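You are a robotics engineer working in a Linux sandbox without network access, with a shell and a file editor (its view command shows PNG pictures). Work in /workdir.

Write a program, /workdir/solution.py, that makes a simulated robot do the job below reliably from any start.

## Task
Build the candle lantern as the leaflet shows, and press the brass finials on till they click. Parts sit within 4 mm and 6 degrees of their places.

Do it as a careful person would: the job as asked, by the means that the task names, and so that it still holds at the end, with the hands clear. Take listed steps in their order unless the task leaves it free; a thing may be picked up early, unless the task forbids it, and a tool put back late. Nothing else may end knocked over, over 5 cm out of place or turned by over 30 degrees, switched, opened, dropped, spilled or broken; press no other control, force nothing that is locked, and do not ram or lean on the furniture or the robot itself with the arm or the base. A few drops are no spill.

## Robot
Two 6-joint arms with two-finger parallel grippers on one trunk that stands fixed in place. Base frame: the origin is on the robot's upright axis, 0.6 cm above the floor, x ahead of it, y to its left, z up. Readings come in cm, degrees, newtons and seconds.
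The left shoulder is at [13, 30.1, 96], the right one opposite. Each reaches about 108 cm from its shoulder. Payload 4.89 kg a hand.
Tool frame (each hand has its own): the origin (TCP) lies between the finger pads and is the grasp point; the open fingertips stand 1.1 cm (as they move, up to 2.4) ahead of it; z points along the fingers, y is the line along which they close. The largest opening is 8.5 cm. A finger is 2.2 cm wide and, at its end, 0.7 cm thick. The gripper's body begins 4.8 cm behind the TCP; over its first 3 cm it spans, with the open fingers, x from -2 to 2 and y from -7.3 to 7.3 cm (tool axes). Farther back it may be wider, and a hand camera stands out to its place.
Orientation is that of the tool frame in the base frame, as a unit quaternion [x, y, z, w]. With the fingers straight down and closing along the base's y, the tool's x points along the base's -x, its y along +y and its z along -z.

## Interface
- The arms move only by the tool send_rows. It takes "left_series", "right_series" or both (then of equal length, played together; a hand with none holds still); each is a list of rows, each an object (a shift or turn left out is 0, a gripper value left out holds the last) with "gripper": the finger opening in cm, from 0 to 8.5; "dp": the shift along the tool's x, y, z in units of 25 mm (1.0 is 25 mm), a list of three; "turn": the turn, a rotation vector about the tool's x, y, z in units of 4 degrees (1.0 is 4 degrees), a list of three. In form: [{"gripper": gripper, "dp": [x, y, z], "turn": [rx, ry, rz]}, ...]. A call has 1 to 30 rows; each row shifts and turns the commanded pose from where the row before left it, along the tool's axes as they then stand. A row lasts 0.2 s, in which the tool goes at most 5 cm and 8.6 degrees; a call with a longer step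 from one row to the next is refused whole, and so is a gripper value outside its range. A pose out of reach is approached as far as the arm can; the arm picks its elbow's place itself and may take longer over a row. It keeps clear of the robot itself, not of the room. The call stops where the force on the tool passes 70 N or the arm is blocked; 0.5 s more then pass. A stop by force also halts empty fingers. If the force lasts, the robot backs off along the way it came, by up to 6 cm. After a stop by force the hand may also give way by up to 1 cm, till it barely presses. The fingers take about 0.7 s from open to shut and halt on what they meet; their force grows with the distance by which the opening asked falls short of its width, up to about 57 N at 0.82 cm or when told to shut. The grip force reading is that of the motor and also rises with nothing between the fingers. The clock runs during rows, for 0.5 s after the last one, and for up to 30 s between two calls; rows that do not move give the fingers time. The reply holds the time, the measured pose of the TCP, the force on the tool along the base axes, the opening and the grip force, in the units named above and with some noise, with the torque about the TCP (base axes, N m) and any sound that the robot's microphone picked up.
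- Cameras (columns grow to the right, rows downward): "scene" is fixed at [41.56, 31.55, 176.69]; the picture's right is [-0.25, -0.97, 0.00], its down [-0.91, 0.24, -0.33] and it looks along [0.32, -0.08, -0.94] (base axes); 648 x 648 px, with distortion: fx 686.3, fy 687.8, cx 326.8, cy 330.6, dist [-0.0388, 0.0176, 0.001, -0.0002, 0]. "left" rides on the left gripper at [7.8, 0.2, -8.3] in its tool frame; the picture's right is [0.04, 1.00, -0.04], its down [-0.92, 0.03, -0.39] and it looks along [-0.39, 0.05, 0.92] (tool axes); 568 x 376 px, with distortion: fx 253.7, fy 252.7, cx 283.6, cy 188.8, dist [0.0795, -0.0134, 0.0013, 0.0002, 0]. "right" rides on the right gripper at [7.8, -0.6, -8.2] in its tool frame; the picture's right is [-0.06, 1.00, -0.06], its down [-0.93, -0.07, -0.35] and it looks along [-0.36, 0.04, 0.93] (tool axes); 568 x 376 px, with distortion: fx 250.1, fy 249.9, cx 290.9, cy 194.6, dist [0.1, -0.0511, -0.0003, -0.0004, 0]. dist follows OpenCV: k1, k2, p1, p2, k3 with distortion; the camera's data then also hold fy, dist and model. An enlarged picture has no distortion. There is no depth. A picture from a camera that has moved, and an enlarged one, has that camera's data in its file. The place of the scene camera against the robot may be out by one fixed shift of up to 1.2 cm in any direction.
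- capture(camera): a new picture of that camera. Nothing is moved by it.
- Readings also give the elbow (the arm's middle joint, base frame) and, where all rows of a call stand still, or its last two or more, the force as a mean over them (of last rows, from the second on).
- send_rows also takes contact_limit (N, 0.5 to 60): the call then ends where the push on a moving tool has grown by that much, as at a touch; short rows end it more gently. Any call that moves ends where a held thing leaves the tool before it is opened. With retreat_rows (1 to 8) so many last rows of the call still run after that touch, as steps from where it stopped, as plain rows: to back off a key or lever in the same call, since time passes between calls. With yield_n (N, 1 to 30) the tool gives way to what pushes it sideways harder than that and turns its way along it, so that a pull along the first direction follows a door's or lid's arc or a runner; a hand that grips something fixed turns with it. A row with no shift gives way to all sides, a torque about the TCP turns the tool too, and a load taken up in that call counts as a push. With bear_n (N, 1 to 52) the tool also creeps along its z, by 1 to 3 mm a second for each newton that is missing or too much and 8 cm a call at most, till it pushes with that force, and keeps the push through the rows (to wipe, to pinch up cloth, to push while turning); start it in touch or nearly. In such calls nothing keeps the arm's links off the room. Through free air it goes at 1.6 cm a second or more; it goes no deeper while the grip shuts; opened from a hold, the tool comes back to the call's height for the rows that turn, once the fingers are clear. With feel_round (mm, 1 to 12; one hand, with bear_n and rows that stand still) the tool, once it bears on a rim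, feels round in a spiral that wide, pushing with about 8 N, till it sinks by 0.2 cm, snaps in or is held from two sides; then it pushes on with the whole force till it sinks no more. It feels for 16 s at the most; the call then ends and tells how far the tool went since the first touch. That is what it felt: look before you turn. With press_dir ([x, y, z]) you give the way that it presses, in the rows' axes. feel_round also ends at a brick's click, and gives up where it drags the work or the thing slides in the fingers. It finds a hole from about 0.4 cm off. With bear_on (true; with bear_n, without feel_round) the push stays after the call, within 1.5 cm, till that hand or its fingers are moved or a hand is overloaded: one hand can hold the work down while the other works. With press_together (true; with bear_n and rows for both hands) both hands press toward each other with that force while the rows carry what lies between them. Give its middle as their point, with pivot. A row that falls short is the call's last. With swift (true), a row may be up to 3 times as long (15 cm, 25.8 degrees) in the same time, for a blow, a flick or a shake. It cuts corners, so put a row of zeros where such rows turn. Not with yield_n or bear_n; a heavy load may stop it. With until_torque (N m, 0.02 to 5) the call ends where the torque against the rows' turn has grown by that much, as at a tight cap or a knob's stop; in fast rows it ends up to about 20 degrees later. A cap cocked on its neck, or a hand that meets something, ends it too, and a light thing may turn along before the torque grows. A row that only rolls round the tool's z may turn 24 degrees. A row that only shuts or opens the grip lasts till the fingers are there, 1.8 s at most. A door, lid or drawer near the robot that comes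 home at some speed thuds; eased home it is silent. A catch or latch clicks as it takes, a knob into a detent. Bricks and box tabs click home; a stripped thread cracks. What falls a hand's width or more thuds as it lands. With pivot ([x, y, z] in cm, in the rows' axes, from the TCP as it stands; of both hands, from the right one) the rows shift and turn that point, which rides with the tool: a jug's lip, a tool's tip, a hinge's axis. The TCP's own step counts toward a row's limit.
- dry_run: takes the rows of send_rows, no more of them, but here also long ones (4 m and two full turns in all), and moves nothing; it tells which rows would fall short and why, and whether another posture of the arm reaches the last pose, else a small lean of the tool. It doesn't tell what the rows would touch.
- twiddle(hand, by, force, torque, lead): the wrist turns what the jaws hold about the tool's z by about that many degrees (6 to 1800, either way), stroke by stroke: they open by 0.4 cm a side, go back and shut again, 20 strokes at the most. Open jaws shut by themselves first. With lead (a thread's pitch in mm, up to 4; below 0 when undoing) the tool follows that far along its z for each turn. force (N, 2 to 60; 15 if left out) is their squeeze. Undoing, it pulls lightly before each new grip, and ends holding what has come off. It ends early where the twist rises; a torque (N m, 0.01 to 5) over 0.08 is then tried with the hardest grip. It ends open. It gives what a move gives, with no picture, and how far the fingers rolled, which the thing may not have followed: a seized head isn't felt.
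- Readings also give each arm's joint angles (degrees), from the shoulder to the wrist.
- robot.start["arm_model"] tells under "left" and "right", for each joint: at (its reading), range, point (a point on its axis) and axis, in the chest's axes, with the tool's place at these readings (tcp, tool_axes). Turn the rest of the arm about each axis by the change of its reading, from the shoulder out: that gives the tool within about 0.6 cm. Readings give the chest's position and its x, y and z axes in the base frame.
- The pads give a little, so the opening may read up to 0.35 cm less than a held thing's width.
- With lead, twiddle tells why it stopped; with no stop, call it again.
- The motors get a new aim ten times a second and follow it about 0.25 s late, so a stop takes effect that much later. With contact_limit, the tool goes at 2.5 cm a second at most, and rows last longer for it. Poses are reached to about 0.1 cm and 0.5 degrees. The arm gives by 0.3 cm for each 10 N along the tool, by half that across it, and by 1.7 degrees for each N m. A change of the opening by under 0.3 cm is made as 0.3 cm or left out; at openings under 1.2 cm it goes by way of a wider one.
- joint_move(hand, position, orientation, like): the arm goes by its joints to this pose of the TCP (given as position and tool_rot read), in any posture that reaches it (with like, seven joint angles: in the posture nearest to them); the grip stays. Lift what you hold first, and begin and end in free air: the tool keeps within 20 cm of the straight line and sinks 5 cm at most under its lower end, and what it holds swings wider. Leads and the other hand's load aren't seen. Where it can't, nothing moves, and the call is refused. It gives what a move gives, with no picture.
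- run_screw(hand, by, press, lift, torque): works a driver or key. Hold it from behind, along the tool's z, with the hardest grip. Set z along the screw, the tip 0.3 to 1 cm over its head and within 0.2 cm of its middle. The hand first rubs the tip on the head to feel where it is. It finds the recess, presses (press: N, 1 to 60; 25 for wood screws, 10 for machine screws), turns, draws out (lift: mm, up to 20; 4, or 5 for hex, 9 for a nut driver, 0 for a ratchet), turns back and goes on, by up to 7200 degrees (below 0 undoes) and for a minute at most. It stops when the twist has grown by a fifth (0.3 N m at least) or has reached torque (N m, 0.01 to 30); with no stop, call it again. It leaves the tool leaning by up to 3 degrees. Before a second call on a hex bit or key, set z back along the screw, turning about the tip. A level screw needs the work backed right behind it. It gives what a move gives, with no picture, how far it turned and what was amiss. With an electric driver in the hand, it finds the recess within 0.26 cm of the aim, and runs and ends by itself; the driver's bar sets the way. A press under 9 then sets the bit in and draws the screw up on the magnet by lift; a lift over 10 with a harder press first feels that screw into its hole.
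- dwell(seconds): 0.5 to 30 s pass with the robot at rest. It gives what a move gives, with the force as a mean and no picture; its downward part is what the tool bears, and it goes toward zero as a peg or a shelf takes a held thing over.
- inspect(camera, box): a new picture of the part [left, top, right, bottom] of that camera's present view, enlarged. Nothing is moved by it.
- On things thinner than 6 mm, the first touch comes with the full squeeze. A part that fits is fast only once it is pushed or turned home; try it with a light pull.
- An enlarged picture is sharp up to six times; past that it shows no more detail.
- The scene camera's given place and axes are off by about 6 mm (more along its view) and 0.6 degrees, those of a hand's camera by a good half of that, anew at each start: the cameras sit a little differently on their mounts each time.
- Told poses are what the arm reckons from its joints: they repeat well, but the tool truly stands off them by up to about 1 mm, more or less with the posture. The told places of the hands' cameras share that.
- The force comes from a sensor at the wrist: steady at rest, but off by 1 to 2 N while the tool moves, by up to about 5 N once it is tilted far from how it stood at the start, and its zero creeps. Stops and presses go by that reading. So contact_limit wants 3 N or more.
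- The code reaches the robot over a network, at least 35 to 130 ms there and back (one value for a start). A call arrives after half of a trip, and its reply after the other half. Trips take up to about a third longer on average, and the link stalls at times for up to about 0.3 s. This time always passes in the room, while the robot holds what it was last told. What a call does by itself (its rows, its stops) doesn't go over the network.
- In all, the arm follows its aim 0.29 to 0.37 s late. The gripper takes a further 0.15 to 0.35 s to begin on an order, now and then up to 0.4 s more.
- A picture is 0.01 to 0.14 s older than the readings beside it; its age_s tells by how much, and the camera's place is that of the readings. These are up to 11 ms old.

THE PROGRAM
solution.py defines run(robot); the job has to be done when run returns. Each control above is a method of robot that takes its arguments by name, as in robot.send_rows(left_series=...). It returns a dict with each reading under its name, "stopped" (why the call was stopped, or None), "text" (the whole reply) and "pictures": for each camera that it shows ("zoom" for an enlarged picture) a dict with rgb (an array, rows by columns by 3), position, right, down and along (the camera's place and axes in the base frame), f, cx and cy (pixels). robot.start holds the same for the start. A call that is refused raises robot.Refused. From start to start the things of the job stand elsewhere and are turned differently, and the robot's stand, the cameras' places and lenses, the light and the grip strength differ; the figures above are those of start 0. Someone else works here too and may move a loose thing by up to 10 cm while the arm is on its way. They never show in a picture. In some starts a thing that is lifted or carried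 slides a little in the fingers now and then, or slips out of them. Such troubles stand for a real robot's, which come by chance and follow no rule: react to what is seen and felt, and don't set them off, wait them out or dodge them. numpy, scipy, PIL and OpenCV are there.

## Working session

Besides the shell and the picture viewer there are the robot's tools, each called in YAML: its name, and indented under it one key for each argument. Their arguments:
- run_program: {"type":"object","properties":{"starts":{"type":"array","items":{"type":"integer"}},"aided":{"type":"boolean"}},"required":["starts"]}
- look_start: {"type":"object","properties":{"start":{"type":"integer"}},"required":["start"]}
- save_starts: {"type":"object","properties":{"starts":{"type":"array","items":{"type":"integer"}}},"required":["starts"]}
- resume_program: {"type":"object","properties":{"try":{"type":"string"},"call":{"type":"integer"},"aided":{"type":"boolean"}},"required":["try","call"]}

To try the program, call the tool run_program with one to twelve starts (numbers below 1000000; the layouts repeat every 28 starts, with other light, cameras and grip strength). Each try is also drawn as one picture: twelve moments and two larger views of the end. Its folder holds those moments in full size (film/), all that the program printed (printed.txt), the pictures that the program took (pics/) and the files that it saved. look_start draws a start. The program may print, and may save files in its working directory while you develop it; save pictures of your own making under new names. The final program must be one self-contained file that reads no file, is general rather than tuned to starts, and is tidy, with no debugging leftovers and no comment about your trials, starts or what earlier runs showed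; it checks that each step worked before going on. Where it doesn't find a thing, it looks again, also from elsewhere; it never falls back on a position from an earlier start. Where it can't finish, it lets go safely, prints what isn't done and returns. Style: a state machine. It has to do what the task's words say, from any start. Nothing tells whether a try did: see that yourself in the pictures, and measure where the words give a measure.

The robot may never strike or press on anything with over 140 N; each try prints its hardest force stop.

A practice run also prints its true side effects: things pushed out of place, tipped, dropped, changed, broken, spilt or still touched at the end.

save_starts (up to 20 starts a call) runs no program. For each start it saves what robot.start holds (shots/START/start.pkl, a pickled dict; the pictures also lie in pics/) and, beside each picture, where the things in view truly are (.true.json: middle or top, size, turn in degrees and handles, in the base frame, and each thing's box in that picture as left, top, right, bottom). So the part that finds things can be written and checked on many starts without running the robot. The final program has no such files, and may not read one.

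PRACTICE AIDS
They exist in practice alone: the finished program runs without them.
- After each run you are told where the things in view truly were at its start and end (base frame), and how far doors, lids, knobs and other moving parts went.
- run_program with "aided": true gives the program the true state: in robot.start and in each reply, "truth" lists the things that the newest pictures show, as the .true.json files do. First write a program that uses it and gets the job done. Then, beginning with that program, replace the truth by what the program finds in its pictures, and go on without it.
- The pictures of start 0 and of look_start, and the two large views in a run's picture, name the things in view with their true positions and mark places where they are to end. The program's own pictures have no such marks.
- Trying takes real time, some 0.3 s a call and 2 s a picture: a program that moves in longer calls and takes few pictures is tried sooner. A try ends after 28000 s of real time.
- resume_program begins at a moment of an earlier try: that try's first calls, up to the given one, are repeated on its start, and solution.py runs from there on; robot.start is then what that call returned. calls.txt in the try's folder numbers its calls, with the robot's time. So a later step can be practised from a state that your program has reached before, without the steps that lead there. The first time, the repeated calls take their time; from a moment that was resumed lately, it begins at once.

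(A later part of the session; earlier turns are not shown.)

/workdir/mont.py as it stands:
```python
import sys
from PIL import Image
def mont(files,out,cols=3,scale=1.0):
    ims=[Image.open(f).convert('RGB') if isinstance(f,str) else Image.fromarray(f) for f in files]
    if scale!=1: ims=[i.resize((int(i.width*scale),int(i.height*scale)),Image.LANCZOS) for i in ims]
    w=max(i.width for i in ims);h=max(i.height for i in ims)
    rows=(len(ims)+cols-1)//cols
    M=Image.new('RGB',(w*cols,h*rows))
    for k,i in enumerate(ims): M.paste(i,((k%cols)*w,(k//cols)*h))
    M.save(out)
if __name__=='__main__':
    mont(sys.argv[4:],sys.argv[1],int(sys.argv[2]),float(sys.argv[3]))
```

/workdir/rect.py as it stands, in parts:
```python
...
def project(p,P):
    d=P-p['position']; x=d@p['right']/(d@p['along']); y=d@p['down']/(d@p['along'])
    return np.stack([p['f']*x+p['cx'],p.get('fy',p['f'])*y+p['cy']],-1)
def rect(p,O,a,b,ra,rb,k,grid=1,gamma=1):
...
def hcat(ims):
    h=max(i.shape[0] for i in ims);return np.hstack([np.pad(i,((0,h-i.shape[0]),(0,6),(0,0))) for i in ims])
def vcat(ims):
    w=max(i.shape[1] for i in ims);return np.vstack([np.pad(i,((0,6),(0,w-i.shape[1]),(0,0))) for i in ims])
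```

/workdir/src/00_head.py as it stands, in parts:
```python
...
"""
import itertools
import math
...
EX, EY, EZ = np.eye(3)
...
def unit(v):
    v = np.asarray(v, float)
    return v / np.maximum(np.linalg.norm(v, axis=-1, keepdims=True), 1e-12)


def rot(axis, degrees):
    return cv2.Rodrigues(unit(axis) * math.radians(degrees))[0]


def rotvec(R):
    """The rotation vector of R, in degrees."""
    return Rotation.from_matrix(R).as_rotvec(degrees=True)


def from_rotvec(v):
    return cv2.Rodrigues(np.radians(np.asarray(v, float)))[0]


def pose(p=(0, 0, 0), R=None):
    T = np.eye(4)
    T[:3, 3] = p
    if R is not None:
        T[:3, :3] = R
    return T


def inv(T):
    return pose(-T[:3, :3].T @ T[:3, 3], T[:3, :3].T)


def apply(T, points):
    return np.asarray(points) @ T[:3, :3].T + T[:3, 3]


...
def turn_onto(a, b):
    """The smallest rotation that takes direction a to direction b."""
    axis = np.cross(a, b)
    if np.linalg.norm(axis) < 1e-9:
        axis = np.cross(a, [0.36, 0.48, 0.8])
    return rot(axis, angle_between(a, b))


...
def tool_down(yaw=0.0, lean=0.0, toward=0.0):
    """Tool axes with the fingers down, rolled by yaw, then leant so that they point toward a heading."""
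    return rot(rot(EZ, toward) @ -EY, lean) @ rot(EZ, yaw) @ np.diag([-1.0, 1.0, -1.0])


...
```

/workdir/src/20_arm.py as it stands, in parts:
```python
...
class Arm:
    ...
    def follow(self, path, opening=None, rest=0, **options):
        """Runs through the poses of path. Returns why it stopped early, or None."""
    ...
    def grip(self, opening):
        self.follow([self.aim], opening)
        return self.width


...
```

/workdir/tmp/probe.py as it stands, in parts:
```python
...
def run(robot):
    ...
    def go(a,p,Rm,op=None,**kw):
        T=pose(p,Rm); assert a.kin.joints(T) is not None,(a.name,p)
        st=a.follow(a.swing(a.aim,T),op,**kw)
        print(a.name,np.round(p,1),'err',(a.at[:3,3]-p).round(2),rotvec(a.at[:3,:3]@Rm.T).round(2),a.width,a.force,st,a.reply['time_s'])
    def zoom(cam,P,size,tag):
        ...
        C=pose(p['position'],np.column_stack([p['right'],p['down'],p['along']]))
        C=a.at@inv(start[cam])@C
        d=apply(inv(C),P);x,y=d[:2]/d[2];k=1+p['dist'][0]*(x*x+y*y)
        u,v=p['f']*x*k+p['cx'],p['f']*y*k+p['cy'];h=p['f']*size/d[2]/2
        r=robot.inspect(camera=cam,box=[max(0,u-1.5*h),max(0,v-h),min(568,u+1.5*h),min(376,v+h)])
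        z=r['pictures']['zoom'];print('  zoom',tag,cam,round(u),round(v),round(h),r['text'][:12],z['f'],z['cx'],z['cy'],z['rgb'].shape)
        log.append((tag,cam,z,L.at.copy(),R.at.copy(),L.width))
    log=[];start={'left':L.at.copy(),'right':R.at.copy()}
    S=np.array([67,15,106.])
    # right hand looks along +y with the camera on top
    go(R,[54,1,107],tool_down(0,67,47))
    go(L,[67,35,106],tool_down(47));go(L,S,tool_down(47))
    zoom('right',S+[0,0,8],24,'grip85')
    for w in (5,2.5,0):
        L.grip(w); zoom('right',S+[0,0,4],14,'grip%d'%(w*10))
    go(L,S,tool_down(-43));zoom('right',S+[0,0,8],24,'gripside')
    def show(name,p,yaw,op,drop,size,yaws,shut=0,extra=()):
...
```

View /workdir/tmp/a.png

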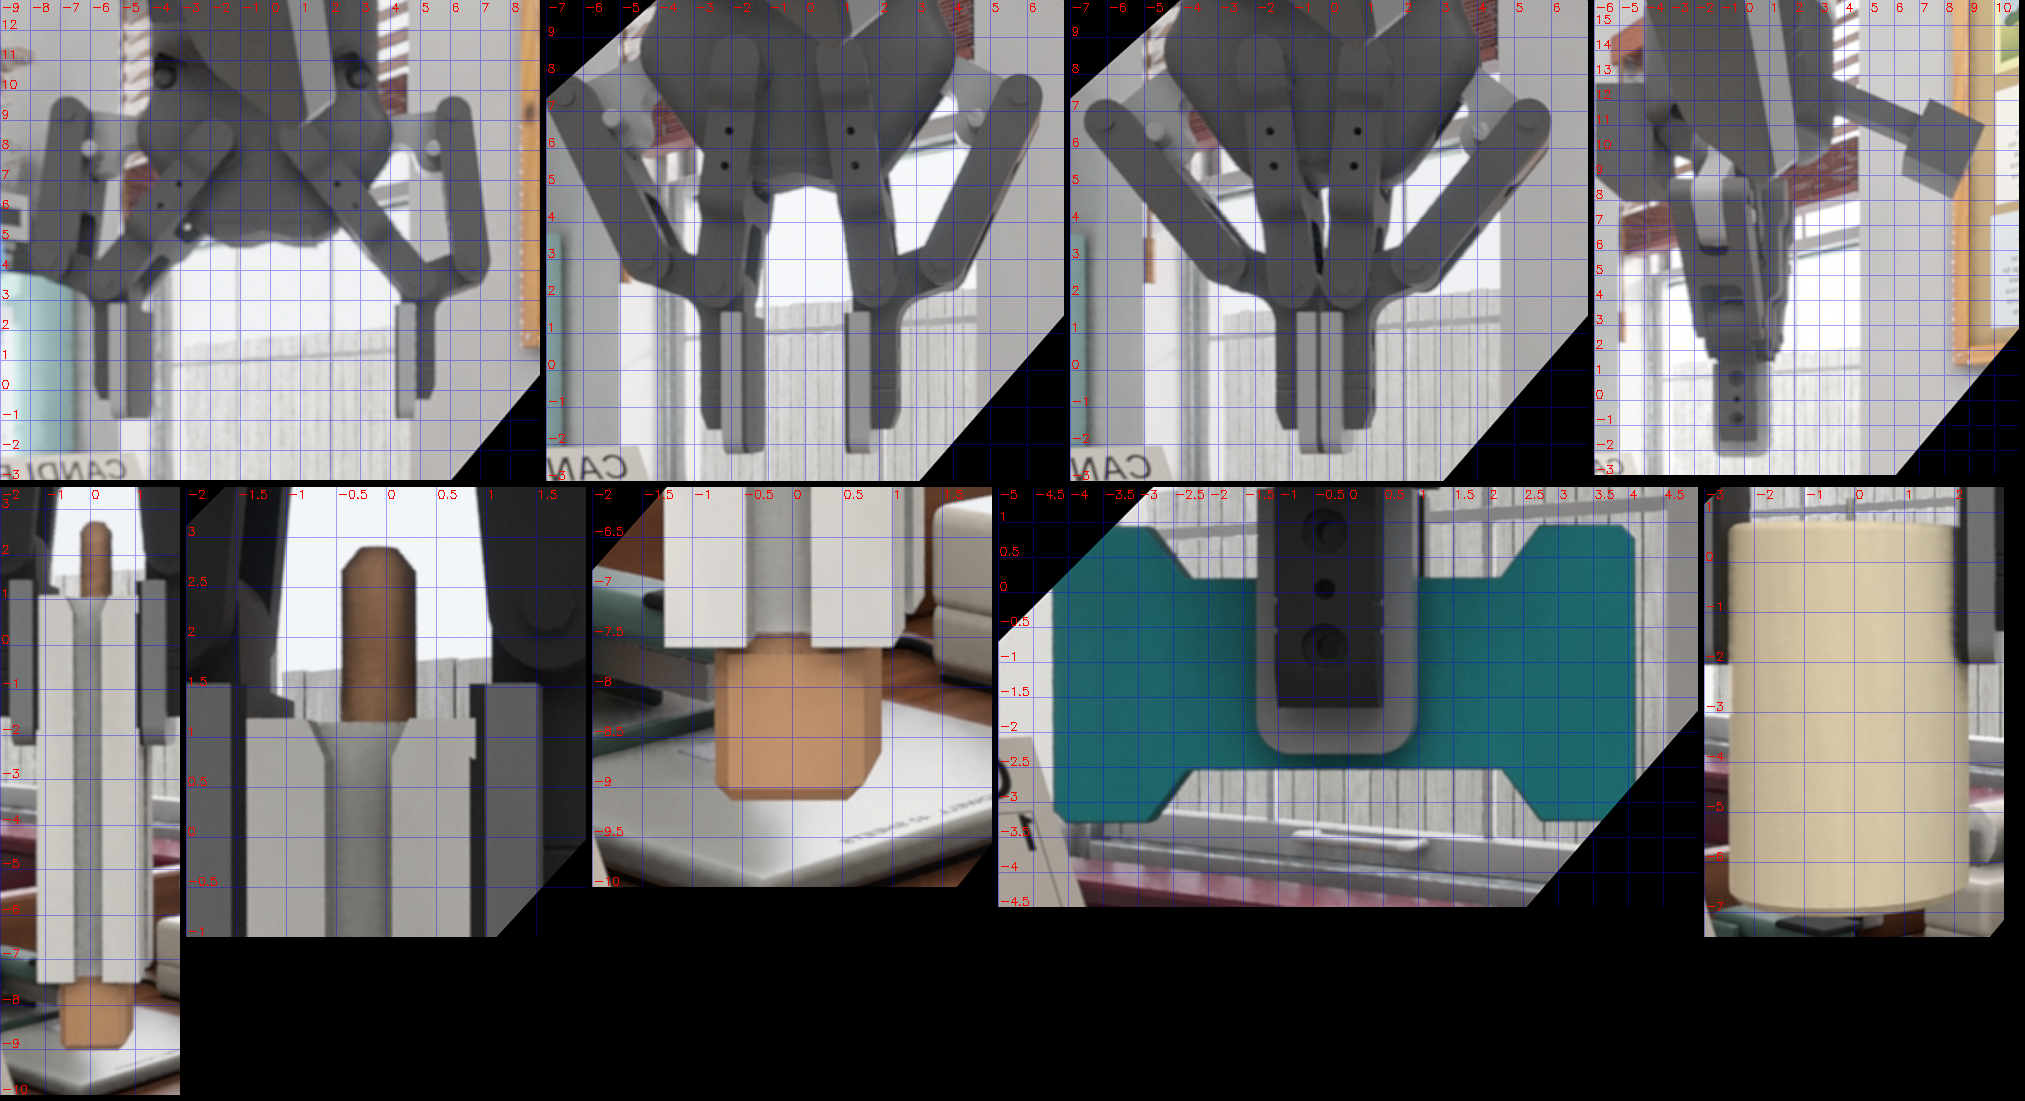

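```bash
cd /workdir
python3 - <<'E'
s=open('tmp/probe.py').read()
s=s[:s.index("    S=np.array")]
open('tmp/probe_head.py','w').write(s)
s+='''
    def view(a,P,dist,yaw,lean,toward,size,tag):
        P=np.array(P,float);Rm=tool_down(yaw,lean,toward)
        go(a,P-Rm@(np.array([7.8,0,-8.3])+dist*unit([-.39,0,.92])),Rm,rest=1);zoom(a.name,P,size,tag)
    def szoom(box,tag):
        log.append((tag,'scene',robot.inspect(camera='scene',box=box)['pictures']['zoom'],L.at.copy(),R.at.copy(),L.width))
    try:
        szoom([295,220,415,340],'base');szoom([395,265,515,385],'top');szoom([135,240,245,350],'rack');szoom([230,260,338,368],'fin')
        go(R,[45,-30,108],tool_down())
        B=[84.8,15,78.7]
        for d,yaw,lean,tw in [(24,0,0,0),(34,0,0,0),(24,85,0,0),(24,-95,0,0),(24,0,30,0),(24,0,30,70),(24,0,30,-90)]:
            view(L,B,d,yaw,lean,tw,20,'base')
        view(L,[72,26,76.5],26,0,0,0,38,'fingers')
        for w in (5,2.5,0):
            L.grip(w);zoom('left',L.at[:3,3]+[-1,0,0],8,'fingers')
        L.grip(8.5)
        for d,yaw,lean,tw in [(26,0,0,0),(26,80,0,0),(26,-30,35,-30),(26,-110,35,-120)]:
            view(L,[72.8,3.4,79.5],d,yaw,lean,tw,20,'top')
        go(L,[72,12,100],tool_down())
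        for d,yaw,lean,tw in [(18,0,0,0),(18,0,-23,0),(18,80,0,0),(18,-90,0,0),(18,0,30,0)]:
            view(L,[69.6,21.5,77.5],d,yaw,lean,tw,5,'fin')
        go(L,[72,22,100],tool_down())
        for d,yaw,lean,tw in [(24,0,0,0),(24,80,0,0),(26,45,25,45),(26,0,30,0)]:
            view(L,[86.2,42.1,82],d,yaw,lean,tw,20,'rack')
        for d,yaw,lean,tw in [(22,0,0,0),(22,80,0,0),(22,20,30,20)]:
            view(L,[74.5,42.5,78.5],d,yaw,lean,tw,12,'slat')
        go(L,[74,20,100],tool_down(),0)
        go(L,[84,25,92],tool_down());go(L,[84,25,79.5],tool_down())
        go(L,[84,21.5,79.5],tool_down(),contact_limit=12)
        L.follow([L.aim],rest=2);print('push',L.force,L.at[:3,3])
        go(L,[84,25,79.5],tool_down());go(L,[84,25,77],tool_down(),contact_limit=4);L.follow([L.aim],rest=2);print('mat',L.force,L.at[:3,3])
        go(L,[84,25,85],tool_down());go(L,[84.8,20,85],tool_down());go(L,[84.8,20,79],tool_down(),contact_limit=4);L.follow([L.aim],rest=2);print('basetop',L.force,L.at[:3,3])
        go(L,[84,25,95],tool_down())
    finally:
        import pickle;pickle.dump(log,open('log.pkl','wb'))
'''
open('tmp/probe.py','w').write(s)
E
cat src/00_head.py src/20_arm.py tmp/probe.py > solution.py
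```

```text
(no output)
```

run_program:
  starts: [0]

```text
start 0: the program ran to its end; ended at 117 s after 77 calls; force stops 0; side effects: none; picture: runs/007_start0/film.png
truly, at the start (base frame, cm): grooved post middle [89.4, 44.8, 83.0], turned 87.0 degrees; grooved post middle [89.1, 39.1, 83.0], turned 87.0 degrees; grooved post middle [83.2, 45.1, 83.0], turned 88.0 degrees; grooved post middle [82.9, 39.4, 83.0], turned 174.0 degrees; teal slat middle [72.0, 42.4, 78.6], turned -94.0 degrees; teal slat middle [82.5, -10.1, 78.6], turned 87.0 degrees; teal slat middle [72.8, -11.6, 78.6], turned 87.0 degrees; teal slat middle [88.9, -11.9, 78.6], turned -93.0 degrees; red slat middle [76.9, 42.6, 78.6], turned -93.0 degrees; red slat middle [79.2, -11.4, 78.6], turned 87.0 degrees; red slat middle [76.0, -11.2, 78.6], turned 87.0 degrees; red slat middle [85.7, -11.7, 78.6], turned -93.0 degrees; pillar candle middle [90.4, 30.5, 80.2], turned 78.0 degrees; lantern top middle [72.8, 3.4, 80.9], turned 58.0 degrees; brass finial middle [82.7, 32.3, 77.5], turned 129.0 degrees; brass finial middle [69.6, 21.5, 77.5], turned 83.0 degrees
truly, at the end (base frame, cm): grooved post middle [89.4, 44.8, 83.0], turned 87.0 degrees; grooved post middle [89.1, 39.1, 83.0], turned 87.0 degrees; grooved post middle [83.2, 45.1, 83.0], turned 88.0 degrees; grooved post middle [82.9, 39.4, 83.0], turned 174.0 degrees; teal slat middle [72.0, 42.4, 78.6], turned -94.0 degrees; teal slat middle [82.5, -10.1, 78.6], turned 87.0 degrees; teal slat middle [72.8, -11.6, 78.6], turned 87.0 degrees; teal slat middle [88.9, -11.9, 78.6], turned -93.0 degrees; red slat middle [76.9, 42.5, 78.6], turned -93.0 degrees; red slat middle [79.2, -11.4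, 78.6], turned 87.0 degrees; red slat middle [76.0, -11.2, 78.6], turned 87.0 degrees; red slat middle [85.7, -11.7, 78.6], turned -93.0 degrees; pillar candle middle [90.4, 30.5, 80.2], turned 78.0 degrees; lantern top middle [72.2, 2.3, 80.9], turned 53.0 degrees; brass finial middle [82.8, 32.3, 77.5], turned 42.0 degrees; brass finial middle [69.7, 21.5, 77.5], turned -4.0 degrees
3 [-0.2  0.3 -0.2] None 77.9
  zoom rack left 270 188 106 1.78 times;  452.7 307.1 190.2 (377, 568, 3)
left [85.9 40.6 95.8] err [-0.02 -0.13 -0.04] [0.   0.   0.02] 8.53 [-0.2  0.3  0.3] None 81.0
  zoom rack left 269 189 106 1.79 times;  453.9 308.9 188.0 (377, 568, 3)
left [80.  35.9 95.2] err [ 0.01 -0.18 -0.06] [ 0.14  0.05 -0.04] 8.53 [ 0.3 -0.7 -1.1] None 83.3
  zoom rack left 270 189 98 1.94 times;  491.3 309.1 188.2 (377, 568, 3)
left [76.3 42.1 94.4] err [-0.01 -0.16 -0.03] [ 0.22 -0.02  0.06] 8.53 [-0.6 -0.8 -1. ] None 85.7
  zoom rack left 270 188 98 1.93 times;  490.2 309.1 189.9 (377, 568, 3)
left [73.7 42.5 90.5] err [-0.   -0.14 -0.03] [-0.11  0.11 -0.34] 8.53 [ 0.1  0.4 -0.2] None 87.6
  zoom slat left 270 188 70 2.71 times;  687.0 318.8 190.6 (377, 568, 3)
left [74.4 41.7 90.5] err [-0.   -0.15 -0.04] [-0.16  0.01  0.02] 8.53 [-0.5  0.3 -0.1] None 90.8
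  zoom slat left 269 190 69 2.71 times;  688.5 323.4 186.2 (377, 568, 3)
left [68.2 40.2 88.5] err [ 0.03 -0.11 -0.08] [ 0.01  0.12 -0.09] 8.53 [-0.2 -1.1 -1. ] None 93.7
  zoom slat left 270 189 70 2.71 times;  687.0 320.4 188.7 (377, 568, 3)
left [ 74  20 100] err [-0.07 -0.05 -0.05] [0.   0.   0.11] 0.0 [ 0.1  0.2 -0.1] None 96.8
left [84 25 92] err [-0.07 -0.09 -0.02] [0.11 0.   0.11] 0.0 [-0.4  0.3  0. ] None 99.4
left [84.  25.  79.5] err [-0.06 -0.14 -0.02] [0.11 0.11 0.11] 0.0 [0.2 0.1 0. ] None 101.0
left [84.  21.5 79.5] err [-0.04 -0.16  0.  ] [0.11 0.   0.11] 0.0 [-0.2  1.4  0.2] None 103.2
push [-0.34  0.75  0.  ] [83.97 21.34 79.5 ]
left [84.  25.  79.5] err [-0.07 -0.16  0.  ] [0.   0.   0.11] 0.0 [-0.1  0.1  0.2] None 105.6
left [84 25 77] err [-0.02 -0.15  1.9 ] [0.11 0.   0.11] 0.0 [-0.1 -0.1  0.3] stopped in row 1 (left hand): the force on the tool changed by as much as was asked; the commanded pose now lies on the row's line, as far along as the tool got 107.0
mat [-0.17  0.03  0.23] [83.98 24.85 78.9 ]
left [84 25 85] err [-0.08  0.04 -0.01] [0.11 0.   0.11] 0.0 [-0.2  0.1 -0.1] None 109.6
left [84.8 20.  85. ] err [-0.03  0.01 -0.01] [ 0.11  0.   -0.46] 0.0 [-0.7  0.6  0.2] None 110.8
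left [84.8 20.  79. ] err [-0.03 -0.03  2.17] [ 0.    0.   -0.46] 0.0 [-0.4 -0.2  1.8] stopped in row 2 (left hand): the force on the tool changed by as much as was asked; the commanded pose now lies on the row's line, as far along as the tool got 113.5
basetop [-0.36  0.07  1.07] [84.76 19.96 81.18]
left [84 25 95] err [-0.07  0.07 -0.04] [0.   0.   0.11] 0.0 [-0.2  0.6  0. ] None 116.5
```

```bash
cd /workdir
python3 - <<'E'
import pickle
from rect import *
log=pickle.load(open('runs/007_start0/log.pkl','rb'))
G={}
for l in log:G.setdefault(l[0],[]).append(l[2])
def ax(d):d=np.radians(d);return np.array([np.cos(d),np.sin(d),0])
Z=np.array([0,0,1.])
a=hcat([rect(G['fin'][2],np.array([69.6,21.5,77.5]),ax(-4),ax(86),(-1.8,1.8),(-1.8,1.8),120,.5),G['fin'][3]['rgb'][:,100:470],G['fin'][4]['rgb'][:,100:470],G['fingers'][2]['rgb']])
b=hcat([rect(G['base'][2],np.array([84.8,15,78.8]),ax(-93),ax(-3),(-8,8),(-8,8),36),rect(G['top'][1],np.array([72.8,3.4,78.4]),ax(58),ax(148),(-8,8),(-8,8),36),rect(G['top'][3],np.array([72.8,3.4,77.4]),ax(58),Z,(-7,7),(-6,8),42,gamma=.7)])
Image.fromarray(vcat([a,b])).save('tmp/a.png')
E
```

```text
(no output)
```

View /workdir/tmp/a.png

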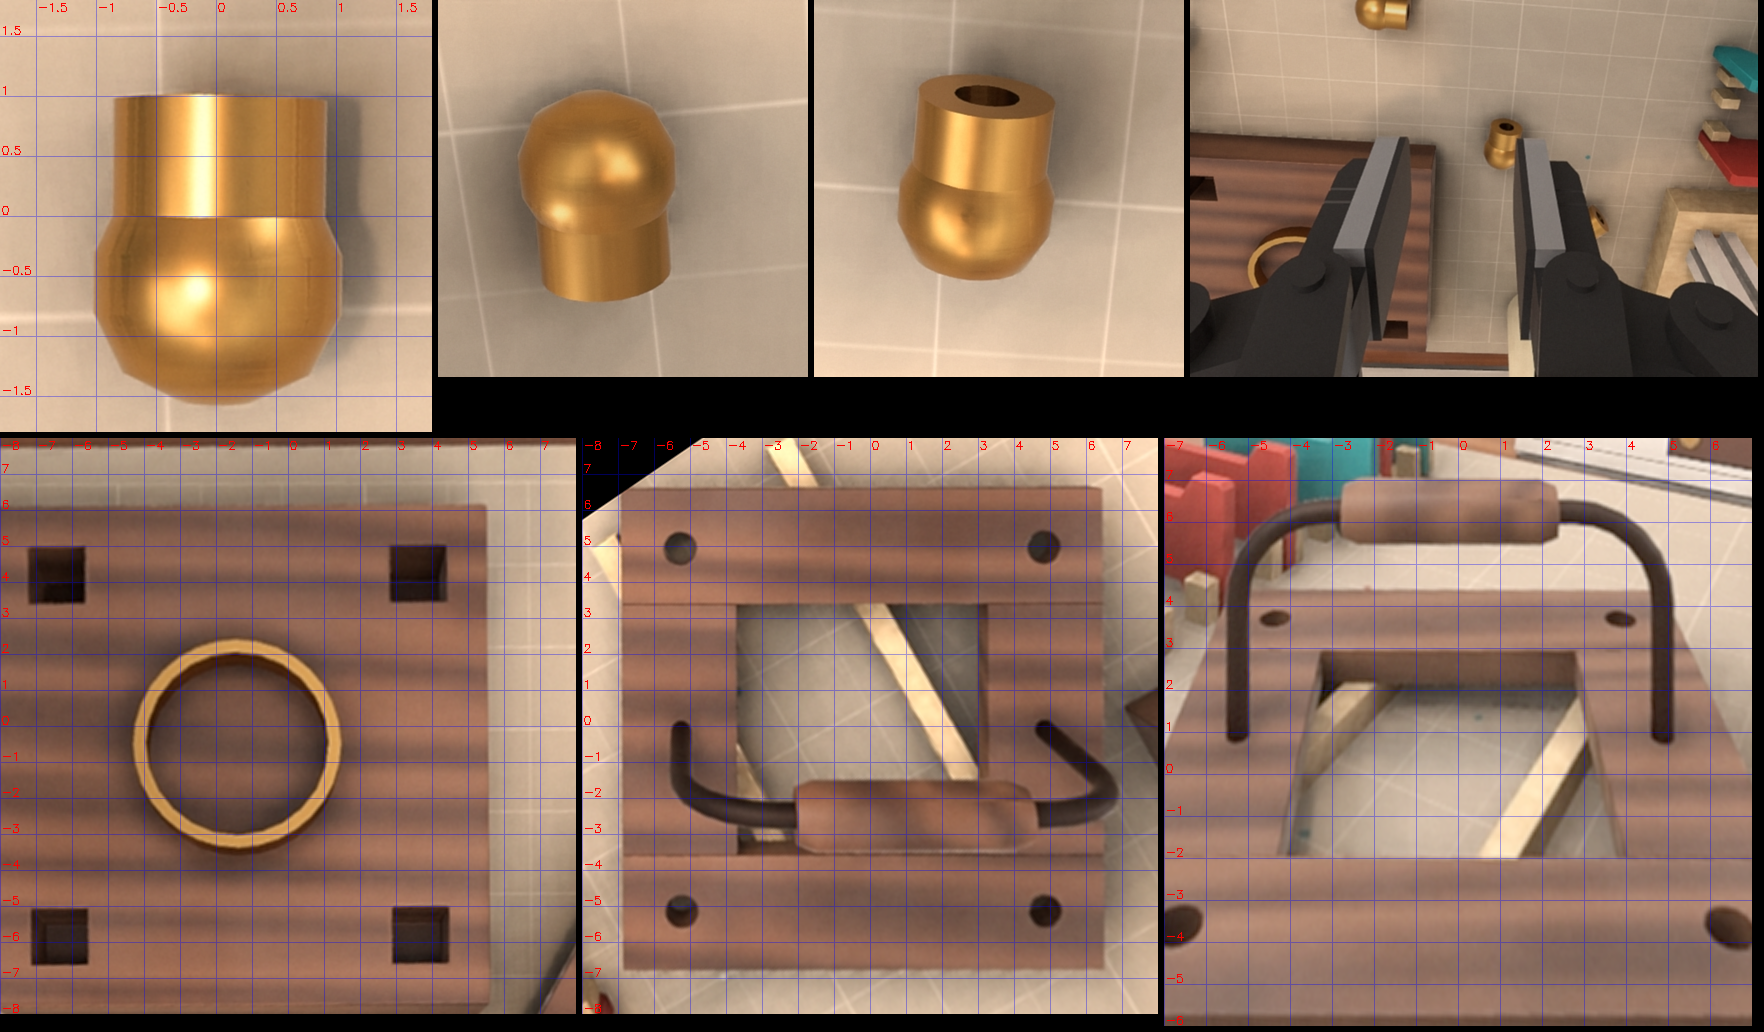

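```bash
cd /workdir; cat > src/10_shapes.py <<'E'

# ---------------------------------------------------------------- shapes

class Solid:
    """A union of convex pieces, with what is needed to see it and to keep clear of it.

    pieces are (corner points, colour); marks are (closed outline, normal) of holes in a face.
    """

    def __init__(self, pieces, marks=(), spacing=0.3):
        hulls = [ConvexHull(points) for points, _ in pieces]
        self.corners = [h.points[h.vertices] for h in hulls]
        self.colours = [colour for _, colour in pieces]
        self.planes = [h.equations[np.unique(h.equations.round(3) + 0.0, axis=0, return_index=True)[1]]
                       for h in hulls]
        self.centres = np.array([(c.min(0) + c.max(0)) / 2 for c in self.corners])
        self.radii = np.array([np.linalg.norm(c - m, axis=1).max() for c, m in zip(self.corners, self.centres)])
        self.vertices = np.vstack(self.corners)
        self.centre = (self.vertices.min(0) + self.vertices.max(0)) / 2
        self.radius = float(np.linalg.norm(self.vertices - self.centre, axis=1).max())
        edges = [self.exposed(self.edge_samples(h, spacing), k) for k, h in enumerate(hulls)]
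        for outline, normal in marks:
            edges += [self.along(a, b, normal, normal, spacing / 2, True)
                      for a, b in zip(outline, np.roll(outline, 1, axis=0))]
        self.edges = np.vstack(edges)
        skin = [self.exposed(self.skin_samples(h, spacing), k) for k, h in enumerate(hulls)]
        self.skin_colour = np.repeat(self.colours, [len(s) for s in skin])
        self.skin = np.vstack(skin)

    @staticmethod
    def along(a, b, n1, n2, spacing, sharp):
        """Rows of point, direction, both face normals and sharpness along the edge from a to b."""
        n = max(1, round(np.linalg.norm(b - a) / spacing))
        points = a + np.outer((np.arange(n) + 0.5) / n, b - a)
        return np.hstack([points, np.tile(np.r_[unit(b - a), n1, n2, sharp], (n, 1))])

    def edge_samples(self, hull, spacing):
        rows = []
        for i, neighbours in enumerate(hull.neighbors):
            for corner, j in enumerate(neighbours):
                n1, n2 = hull.equations[i, :3], hull.equations[j, :3]
                if i < j and n1 @ n2 < 0.9995:
                    a, b = hull.points[np.delete(hull.simplices[i], corner)]
                    rows.append(self.along(a, b, n1, n2, spacing, n1 @ n2 < 0.7))
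        return np.vstack(rows)

    @staticmethod
    def skin_samples(hull, spacing):
        """Rows of point and normal, spread evenly over the surface."""
        a, b, c = hull.points[hull.simplices].transpose(1, 0, 2)
        area = np.cumsum(np.linalg.norm(np.cross(b - a, c - a), axis=1) / 2)
        k = np.arange(math.ceil(area[-1] / spacing ** 2))
        face = np.searchsorted(area, (k + 0.5) / len(k) * area[-1])
        uv = (0.5 + np.outer(k, [0.7548777, 0.5698403])) % 1
        uv = np.where(uv.sum(1, keepdims=True) > 1, 1 - uv, uv)
        return np.hstack([a[face] + uv[:, :1] * (b - a)[face] + uv[:, 1:] * (c - a)[face], hull.equations[face, :3]])

    def exposed(self, rows, own):
        keep = np.ones(len(rows), bool)
        for k, planes in enumerate(self.planes):
            if k != own:
                keep &= (rows[:, :3] @ planes[:, :3].T + planes[:, 3]).max(1) > 0.005
        return rows[keep]

    def distance(self, points, within):
        """A lower bound on each point's distance, good up to its given range."""
        result = np.full(len(points), np.inf)
        near = np.linalg.norm(points[:, None] - self.centres, axis=2) - self.radii < np.reshape(within, (-1, 1))
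        for k in np.flatnonzero(near.any(0)):
            rows, planes = near[:, k], self.planes[k]
            result[rows] = np.minimum(result[rows], (points[rows] @ planes[:, :3].T + planes[:, 3]).max(1))
        return result

    def hides(self, points, eye, grow):
        """Which points the solid, grown by so much, hides from the eye."""
        rays = unit(eye - points)
        to = self.centres - points[:, None]
        near = (to ** 2).sum(2) - np.einsum("nkd,nd->nk", to, rays) ** 2 < (self.radii + 0.5) ** 2
        hidden = np.zeros(len(points), bool)
        for k in np.flatnonzero(near.any(0)):
            rows, planes = near[:, k], self.planes[k]
            height = points[rows] @ planes[:, :3].T + planes[:, 3] - grow
            slope = rays[rows] @ planes[:, :3].T
            slope[abs(slope) < 1e-9] = 1e-9
            enter = np.where(slope < 0, -height / slope, 0).max(1)
            leave = np.where(slope > 0, -height / slope, np.inf).min(1)
            hidden[rows] |= (enter < leave) & (leave < np.linalg.norm(eye - points[rows], axis=1))
        return hidden


def block(x, y, z):
    return np.array(list(itertools.product(x, y, z)), float)


def square(half, z, x=0.0, y=0.0):
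    return np.array([[x + a * half, y + b * half, z] for a, b in QUADRANTS])


def circle(radius, z, sides=24, x=0.0, y=0.0):
    a = np.arange(sides) * 2 * np.pi / sides
    radius *= 2 / (1 + math.cos(math.pi / sides))
    return np.column_stack([x + radius * np.cos(a), y + radius * np.sin(a), np.full(sides, z)])


def turned(profile, sides=24):
    return np.vstack([circle(r, z, sides) for r, z in profile])


def rod(a, b, radius, sides=10):
    a, b = np.asarray(a, float), np.asarray(b, float)
    return apply(pose(a, turn_onto(EZ, b - a)), turned([(radius, 0), (radius, np.linalg.norm(b - a))], sides))


QUADRANTS = ((1, 1), (1, -1), (-1, -1), (-1, 1))


class Kit:
    """The lantern's parts. Their proportions are fixed; their common scale is measured at the start.

    Origins: the base's is on its upper face, a post's on its shoulder, a slat's in its middle
    (x along it, y through it), and the others' under their feet. The top's handle runs along x.
    """

    SIZES = dict(pitch=5.07, base_half=6.95, base_height=2.35, socket=0.79, ring_out=2.85, ring_in=2.5,
                 ring_height=0.8, post_half=1.17, post_height=9.1, core=0.68, groove=0.36, flare=0.2,
                 tenon=0.75, tenon_length=1.6, peg=0.38, peg_length=1.8, slat_half=4.3, slat_rise=2.2,
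                 slat_thick=0.3, waist=1.4, notch_in=2.3, notch_out=2.9, candle_radius=2.4, candle_height=7.5,
                 top_half=6.7, top_thick=0.9, window=3.5, hole=0.46, handle_height=6.25, handle_radius=0.75,
                 handle_half=2.6, stem=0.86, stem_height=1.0, head=1.0, finial_height=2.5, bore=0.41)

    def __init__(self, scale=1.0):
        self.scale = scale
        for name, size in self.SIZES.items():
            setattr(self, name, size * scale)
        self.solids = dict(base=self.base(), post=self.post(), candle=self.candle(), teal=self.slat("teal"),
                           red=self.slat("red"), top=self.top(), finial=self.finial())

    def base(self):
        plate = np.vstack([square(self.base_half, 0), square(self.base_half, -self.base_height)])
        ring = turned([(self.ring_out, -0.1), (self.ring_out, self.ring_height)], 40)
        marks = [(square(self.socket, 0, a * self.pitch, b * self.pitch), EZ) for a, b in QUADRANTS]
        return Solid([(plate, "wood"), (ring, "")], marks + [(circle(self.ring_in, self.ring_height, 40), EZ)], 0.4)

    def post(self):
        half, top, tip, bevel = self.post_half, self.post_height, self.post_height + self.peg_length, self.flare
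        rib = np.vstack([block((self.groove, half), (self.groove, half), (0, top - 2 * bevel)),
                         block((self.groove + bevel, half), (self.groove + bevel, half), (top,))])
        tenon = np.vstack([square(self.tenon, 0), square(self.tenon, 1.6 * bevel - self.tenon_length),
                           square(self.tenon - bevel, -self.tenon_length)])
        peg = turned([(self.peg, top - 0.1), (self.peg, tip - 1.3 * bevel), (self.peg - bevel, tip)], 16)
        return Solid([(rib * (a, b, 1), "grey") for a, b in QUADRANTS]
                     + [(np.vstack([square(self.core, 0), square(self.core, top)]), "grey"), (tenon, ""), (peg, "")])

    def slat(self, colour):
        half, rise, bevel, faces = self.slat_half, self.slat_rise, self.flare, (-self.slat_thick, self.slat_thick)
        ear = np.vstack([block((x,), faces, (-z, z)) for x, z in (
            (self.notch_in, self.waist), (self.notch_out, rise), (half - bevel, rise), (half, rise - bevel))])
        waist = block((-self.notch_out, self.notch_out), faces, (-self.waist, self.waist))
        return Solid([(ear, colour), (ear * (-1, 1, 1), colour), (waist, colour)], spacing=0.2)

    def candle(self):
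        r, h = self.candle_radius, self.candle_height
        return Solid([(turned([(r - 0.2, 0), (r, 0.25), (r, h - 0.15), (r - 0.15, h)], 48), "wax")])

    def top(self):
        out, inner, z = self.top_half, self.window, (0, self.top_thick)
        rise, r, half, bend = self.handle_height, self.handle_radius, self.handle_half, 2.3 * self.scale
        arch = [(self.pitch, 0, 0.5)] + [(self.pitch - bend + bend * math.cos(a), 0, rise - bend + bend * math.sin(a))
                                         for a in np.linspace(0, math.pi / 2, 5)]
        side = [(block((-out, out), (inner, out), z), "wood"), (block((inner, out), (-inner - 1, inner + 1), z), "wood")]
        side += [(rod(a, b, 0.28 * self.scale), "") for a, b in zip(arch, arch[1:])]
        grip = turned([(r - 0.15, -half), (r, 0.3 - half), (r, half - 0.3), (r - 0.15, half)], 16)[:, ::-1] + rise * EZ
        marks = [(circle(self.hole, self.top_thick, 16, a * self.pitch, b * self.pitch), EZ) for a, b in QUADRANTS]
        return Solid(side + [(points * (-1, -1, 1), colour) for points, colour in side] + [(grip, "wood")], marks, 0.4)

    def finial(self):
        r, h = self.head, self.finial_height
        stem = turned([(self.stem, 0), (self.stem, self.stem_height)], 20)
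        head = turned([(self.stem, self.stem_height), (r, 0.54 * h), (r, 0.73 * h), (0.76 * r, 0.91 * h),
                       (0.4 * r, 0.985 * h), (0.1 * r, h)], 20)
        return Solid([(stem, "brass"), (head, "brass")], [(circle(self.bore, 0, 12), -EZ)], 0.15)


PAD_LENGTH, PAD_HALF, PAD_THICK = 3.75, 1.1, 0.7
PALM = 4.8


def fingertip(width):
    """How far the fingertips stand ahead of the TCP at this opening."""
    return 2.4 - 5.7 + math.sqrt(5.7 ** 2 - (width / 2 - 0.57) ** 2)


@functools.cache
def pads(width):
    """The finger pads, as the hand's own camera sees them."""
    tip, y = fingertip(width), (width / 2, width / 2 + PAD_THICK)
    pad = np.vstack([block((-PAD_HALF, PAD_HALF), y, (tip - PAD_LENGTH,))]
                    + [block(np.array([-1, 1]) * (PAD_HALF - 0.5 + 0.5 * math.cos(a)), y, (tip - 0.5 + 0.5 * math.sin(a),))
                       for a in np.linspace(0, math.pi / 2, 4)])
    return Solid([(pad, ""), (pad * (1, -1, 1), "")], spacing=0.15)


@functools.cache
def fingers(width):
    """Pads, fingers, linkage and palm at this opening, in the tool frame."""
    tip, y = fingertip(width), width / 2
    root, joint = tip - PAD_LENGTH, 5.7 + min(width, 4) * 0.2
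    side = [pads(width).corners[0],
            block((-0.75, 0.75), (y + 0.5, y + 1.35), (root - 0.5, tip - 0.65)),
            np.vstack([block((-1.95, 1.95), (y + 0.1, y + 1.35), (root - 0.2, root - 1.3)),
                       block((-1.95, 1.95), (0.6, 2.0), (-8.4,))]),
            np.vstack([block((-1.35, 1.35), (y + 1.2,), (root - 0.3,)),
                       block((-1.35, 1.35), (y + 3.1,), (root - 1.05,)),
                       block((-1.35, 1.35), (joint - 2, joint + 0.7), (tip - 8.8 - 0.15 * width, tip - 9.7 - 0.15 * width))])]
    palm = np.vstack([block((-1.6, 1.6), (-2.1, 2.1), (-PALM,)), block((-2, 2), (-4.2, 4.2), (-7.8,)),
                      block((-3.4, 3.4), (-4.2, 4.2), (-10.5,))])
    return Solid([(p * (1, s, 1), "") for p in side for s in (1, -1)] + [(palm, "")], spacing=0.6)


class Thing:
    """A solid at a pose."""

    def __init__(self, solid, T, kind="", fuzz=0.0):
        self.solid, self.T, self.kind, self.fuzz = solid, T, kind, fuzz

    @property
    def middle(self):
        return apply(self.T, self.solid.centre)

    def at(self, T):
        return Thing(self.solid, T, self.kind, self.fuzz)

E
sed -i 's/^import itertools/import functools\nimport itertools/' src/00_head.py
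cat > src/30_fit.py <<'E'

# ---------------------------------------------------------------- fitting shapes to pictures

class View:
    """An enlarged picture with the pose of its camera (x right, y down, z along the view)."""

    def __init__(self, picture, camera, correction):
        self.rgb, self.camera = np.ascontiguousarray(picture["rgb"], np.uint8), camera
        self.f, self.centre = picture["f"], np.array([picture["cx"], picture["cy"]])
        self.told = camera_pose(picture)
        self.T = self.told @ correction
        self.screens = []

    @functools.cached_property
    def slopes(self):
        """Colour gradients along the columns and rows, relative to the local brightness."""
        smooth = cv2.GaussianBlur(self.rgb.astype(np.float32), (0, 0), 0.9)
        level = cv2.GaussianBlur(smooth.mean(2), (0, 0), 5)[..., None] + 25
        return [cv2.Scharr(smooth, cv2.CV_32F, a, 1 - a) / (32 * level) for a in (1, 0)]

    def project(self, points):
        p = (points - self.T[:3, 3]) @ self.T[:3, :3]
        return p[..., :2] / np.maximum(p[..., 2:], 0.1) * self.f + self.centre

    def shows(self, pixels, border=3):
        return ((pixels > border) & (pixels < np.array(self.rgb.shape[1::-1]) - 1 - border)).all(-1)

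    def hidden(self, points, things, own=None):
        """Which points lie behind the robot or one of the things."""
        eye, hidden = self.T[:3, 3], np.zeros(len(points), bool)
        rays = unit(points - eye)
        for thing in list(things) + self.screens:
            to = thing.middle - eye
            rows = ~hidden & (to @ to - (rays @ to) ** 2 < (thing.solid.radius + 0.5) ** 2)
            if rows.any():
                back = inv(thing.T)
                hidden[rows] = thing.solid.hides(apply(back, points[rows]), apply(back, eye),
                                                 -0.012 if thing is own else thing.fuzz - 0.012)
        return hidden


def camera_pose(picture):
    u, _, vt = np.linalg.svd(np.column_stack([picture["right"], picture["down"], picture["along"]]))
    return pose(picture["position"], u @ vt)


def sample(image, pixels, outside=0.0):
    pixels = pixels.astype(np.float32)
    return cv2.remap(image, pixels[..., 0], pixels[..., 1], cv2.INTER_LINEAR, borderValue=(outside,) * 4)


class Play:
    """The freedom of things or views that move as one: shifts and turns of so much in a given frame."""

    def __init__(self, members, shift, turn, frame=None):
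        self.members = members
        self.sigma = np.r_[np.broadcast_to(shift, 3), np.radians(np.broadcast_to(turn, 3))]
        self.pivots = [np.eye(4) if frame is None else inv(m.T) @ frame for m in members]
        self.used = np.zeros(6)

    def slope(self, trace):
        """How each edge sample of a trace moves for one sigma of each freedom."""
        total = np.zeros((len(trace.points), 6))
        for member, pivot in zip(self.members, self.pivots):
            if member is trace.thing or member is trace.view:
                F = member.T @ pivot
                pull = trace.pull @ F[:3, :3] * (1 if member is trace.thing else -1)
                total += np.hstack([pull, np.cross(apply(inv(F), trace.points), pull)])
        return total * self.sigma

    def move(self, step):
        self.used += step
        step = step * self.sigma
        for member, pivot in zip(self.members, self.pivots):
            member.T = member.T @ pivot @ pose(step[:3], from_rotvec(np.degrees(step[3:]))) @ inv(pivot)


class Growth:
    """The freedom of a thing to be larger or smaller."""

    def __init__(self, thing, sigma):
        self.thing, self.sigma, self.used = thing, sigma, np.zeros(1)
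        self.factor = 1.0

    def slope(self, trace):
        arms = trace.points - self.thing.T[:3, 3]
        return (trace.pull * arms).sum(1, keepdims=True) * self.sigma * (trace.thing is self.thing)

    def move(self, step):
        self.factor = 1 + step[0] * self.sigma


class Trace:
    """The visible edges of a thing in one view, and the picture's edges that lie near them."""

    STEPS = 30

    def __init__(self, thing, view, scenery, reach, most=300):
        self.thing, self.view = thing, view
        rows = thing.solid.edges
        rays = unit(apply(inv(thing.T), view.T[:3, 3]) - rows[:, :3])
        one, two = (rays * rows[:, 6:9]).sum(1), (rays * rows[:, 9:12]).sum(1)
        crease = (rows[:, 12] > 0) & (np.minimum(one, two) > 0.12)
        rows = rows[((one * two < 0) | crease) & (abs((rays * rows[:, 3:6]).sum(1)) < 0.985)]
        rows = rows[np.linspace(0, len(rows) - 1, min(len(rows), 2 * most)).astype(int)]
        points, outline = apply(thing.T, rows[:, :3]), len(rows)
        keep = np.flatnonzero(view.shows(view.project(points), 4))
        keep = keep[~view.hidden(points[keep], [thing] + [t for t in scenery if t is not thing], thing)]
        self.share = len(keep) / max(outline, 1)
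        keep = keep[np.linspace(0, len(keep) - 1, min(len(keep), most)).astype(int)]
        self.points = points[keep]
        if len(keep):
            self.search(rows[keep, 3:6] @ thing.T[:3, :3].T, reach)

    def search(self, directions, reach):
        view = self.view
        pixels = view.project(self.points)
        along = unit(view.project(self.points + 0.01 * directions) - pixels)
        across = along[:, ::-1] * (1, -1)
        self.pixel = (self.points - view.T[:3, 3]) @ view.T[:3, 2] / view.f
        self.pull = np.column_stack([across, -(across * (pixels - view.centre)).sum(1) / view.f]) @ view.T[:3, :3].T
        self.reach = max(reach, 4 * float(self.pixel.mean()))
        self.offsets = np.linspace(-self.reach, self.reach, 2 * self.STEPS + 1)
        grid = pixels[:, None] + (self.offsets / self.pixel[:, None])[..., None] * across[:, None]
        gx, gy = (sum(sample(image, grid + k * along[:, None]) for k in (-2, 0, 2)) / 3 for image in view.slopes)
        profile = (np.linalg.norm(gx * across[:, None, :1] + gy * across[:, None, 1:], axis=2)
                   - 0.7 * np.linalg.norm(gx * along[:, None, :1] + gy * along[:, None, 1:], axis=2))
        before, here, after = profile[:, :-2], profile[:, 1:-1], profile[:, 2:]
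        window = 2 * round(3.5 * self.pixel.mean() / self.reach * self.STEPS) + 1
        echo = 0.25 * ndimage.maximum_filter1d(here, window, axis=1)
        peaks = np.where((here >= before) & (here > after) & (here > np.maximum(echo, 0.006)), here, 0)
        nudge = (before - after) / np.minimum(2 * (before - 2 * here + after), -1e-9)
        best = np.argsort(-peaks, axis=1)[:, :5]
        self.found = self.offsets[best + 1] + np.take_along_axis(nudge, best, 1).clip(-1, 1) * self.reach / self.STEPS
        strength = np.take_along_axis(peaks, best, 1)
        self.strength = strength / (strength + 0.04)

    def match(self, moved, width):
        """For each sample, moved by so much, the likeliest edge's offset and how well it fits."""
        width = np.maximum(width, 0.9 * self.pixel)[:, None]
        score = self.strength * np.exp(-0.5 * ((self.found - moved[:, None]) / width) ** 2)
        best = score.argmax(1)[:, None]
        return np.take_along_axis(self.found, best, 1)[:, 0], np.take_along_axis(score, best, 1)[:, 0]

    def score(self, moved, width):
        """The summed fit of the samples for each column of offsets."""
        width = max(width, float(self.pixel.mean()))
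        table = (self.strength[:, None] * np.exp(-0.5 * ((self.found[:, None] - self.offsets[:, None]) / width) ** 2)).max(2)
        table[:, [0, -1]] = 0
        index = np.rint(moved / self.reach * self.STEPS + self.STEPS).clip(0, 2 * self.STEPS).astype(int)
        return np.take_along_axis(table, index, 1).sum(0)


def traces_of(pairs, scenery, reach):
    traces = [Trace(thing, view, scenery, reach) for thing, view in pairs]
    return [t for t in traces if len(t.points) >= 6]


def fit(pairs, plays, scenery, reaches=(0.6, 0.25, 0.15)):
    """Moves things and views within their play till the things' edges lie on those of the pictures.

    pairs are (thing, view). Reaches of 0.4 cm and more begin with a random search.
    """
    random = np.random.default_rng(0)
    for reach in reaches:
        traces = traces_of(pairs, scenery, reach)
        if not traces:
            return
        slopes = [np.hstack([play.slope(t) for play in plays]) for t in traces]
        used = np.concatenate([play.used for play in plays])
        step = np.zeros(len(used))
        if reach >= 0.4:
            effect = sum(J.T @ J for J in slopes) / sum(len(J) for J in slopes)
            spread = np.linalg.cholesky(np.linalg.inv(np.eye(len(used)) + effect / (0.35 * reach) ** 2))
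            elite = step[:, None]
            for size in (1.0, 0.6, 0.35, 0.2, 0.1):
                tries = elite[:, random.integers(elite.shape[1], size=500)]
                tries = np.hstack([elite, tries + size * spread @ random.normal(size=tries.shape)])
                score = sum(t.score(J @ tries, reach * (0.07 + 0.12 * size)) for t, J in zip(traces, slopes))
                elite = tries[:, np.argsort(0.5 * ((tries + used[:, None]) ** 2).sum(0) - score)[:16]]
            step = elite[:, 0]
        for width in np.geomspace(min(reach / 2.5, max(0.1, reach / 8)), 0.035, 6):
            H, g = np.eye(len(used)), -used
            for t, J in zip(traces, slopes):
                offset, weight = t.match(J @ step, width)
                weight = weight / (0.04 ** 2 + t.pixel ** 2)
                H, g = H + J.T @ (J * weight[:, None]), g + J.T @ (weight * offset)
            step = np.linalg.solve(H, g)
        for play, part in zip(plays, np.split(step, np.cumsum([len(p.used) for p in plays])[:-1])):
            play.move(part)


def edge_support(thing, views, scenery):
    """The share of the thing's visible edges that the pictures show, and how many samples are visible."""
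    traces = traces_of([(thing, view) for view in views], scenery, 0.2)
    scores = np.concatenate([t.match(np.zeros(len(t.points)), 0.05)[1] for t in traces] + [[]])
    return float(np.minimum(scores / 0.4, 1).sum() / max(len(scores), 1)), len(scores)

E
cat > dev.py <<'E'
import glob,pickle,sys,time,json,os
for _f in sorted(glob.glob('/workdir/src/*.py')): exec(compile(open(_f).read(),_f,'exec'))
from PIL import Image
from rect import hcat,vcat,loadpic
from mont import mont
np.set_printoptions(precision=3,suppress=True,linewidth=170)
def draw(view,things,scenery=(),k=1.5,text=''):
    im=cv2.resize(view.rgb,None,fx=k,fy=k,interpolation=cv2.INTER_CUBIC)
    for t in traces_of([(x,view) for x in things],list(scenery),0.2):
        s=t.match(np.zeros(len(t.points)),0.05)[1]
        for p,q in zip((view.project(t.points)+.5)*k-.5,s): cv2.circle(im,tuple(np.rint(p*16).astype(int)),14,(0,255,0) if q>.25 else (255,0,255),-1,cv2.LINE_AA,4)
    cv2.putText(im,text,(5,20),0,0.6,(255,255,0),2)
    return im
def show(T): return np.r_[T[:3,3],rotvec(T[:3,:3])].round(2)
E
cat > tmp/cal.py <<'E'
from dev import *
log=pickle.load(open('runs/007_start0/log.pkl','rb'))
t=time.time();kit=Kit(0.975);print('kit',time.time()-t)
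V=[]
for tag,cam,p,L,R,w in log:
    v=View(p,cam,np.eye(4));v.tag=tag;v.L=L;v.w=w;V.append(v)
base=Thing(kit.solids['base'],pose([84.3,16.3,78.8],rot(EZ,-3)))
bv=[v for v in V if v.tag=='base']
ims=[]
for v in bv:
    if v.camera=='left': v.screens=[Thing(fingers(round(v.w,1)),v.L,fuzz=.1)]
    b=base.at(base.T);t=time.time()
    fit([(b,v)],[Play([b],1,(1,1,3))],[],(2,0.6,0.25,0.15))
    print(v.camera,show(b.T),edge_support(b,[v],[]),time.time()-t);ims.append(draw(v,[b]))
ims=ims[:2]
for v in V:
    if v.tag=='fingers':
        b=Thing(pads(v.w),v.L);fit([(b,v)],[Play([v],.4,.4)],[]);print(v.w,show(inv(v.told)@v.T),edge_support(b,[v],[]));ims.append(draw(v,[b]))
mont([ims[0][200:770],ims[1],ims[2],ims[4]],'tmp/a.png',2)
E
PYTHONPATH=. python3 tmp/cal.py
```

```text
Traceback (most recent call last):
  File "/workdir/tmp/cal.py", line 1, in <module>
    from dev import *
  File "/workdir/dev.py", line 2, in <module>
    for _f in sorted(glob.glob('/workdir/src/*.py')): exec(compile(open(_f).read(),_f,'exec'))
                                                      ~~~~^^^^^^^^^^^^^^^^^^^^^^^^^^^^^^^^^^^^
  File "/workdir/src/00_head.py", line 9, in <module>
    import cv2
ModuleNotFoundError: No module named 'cv2'
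```

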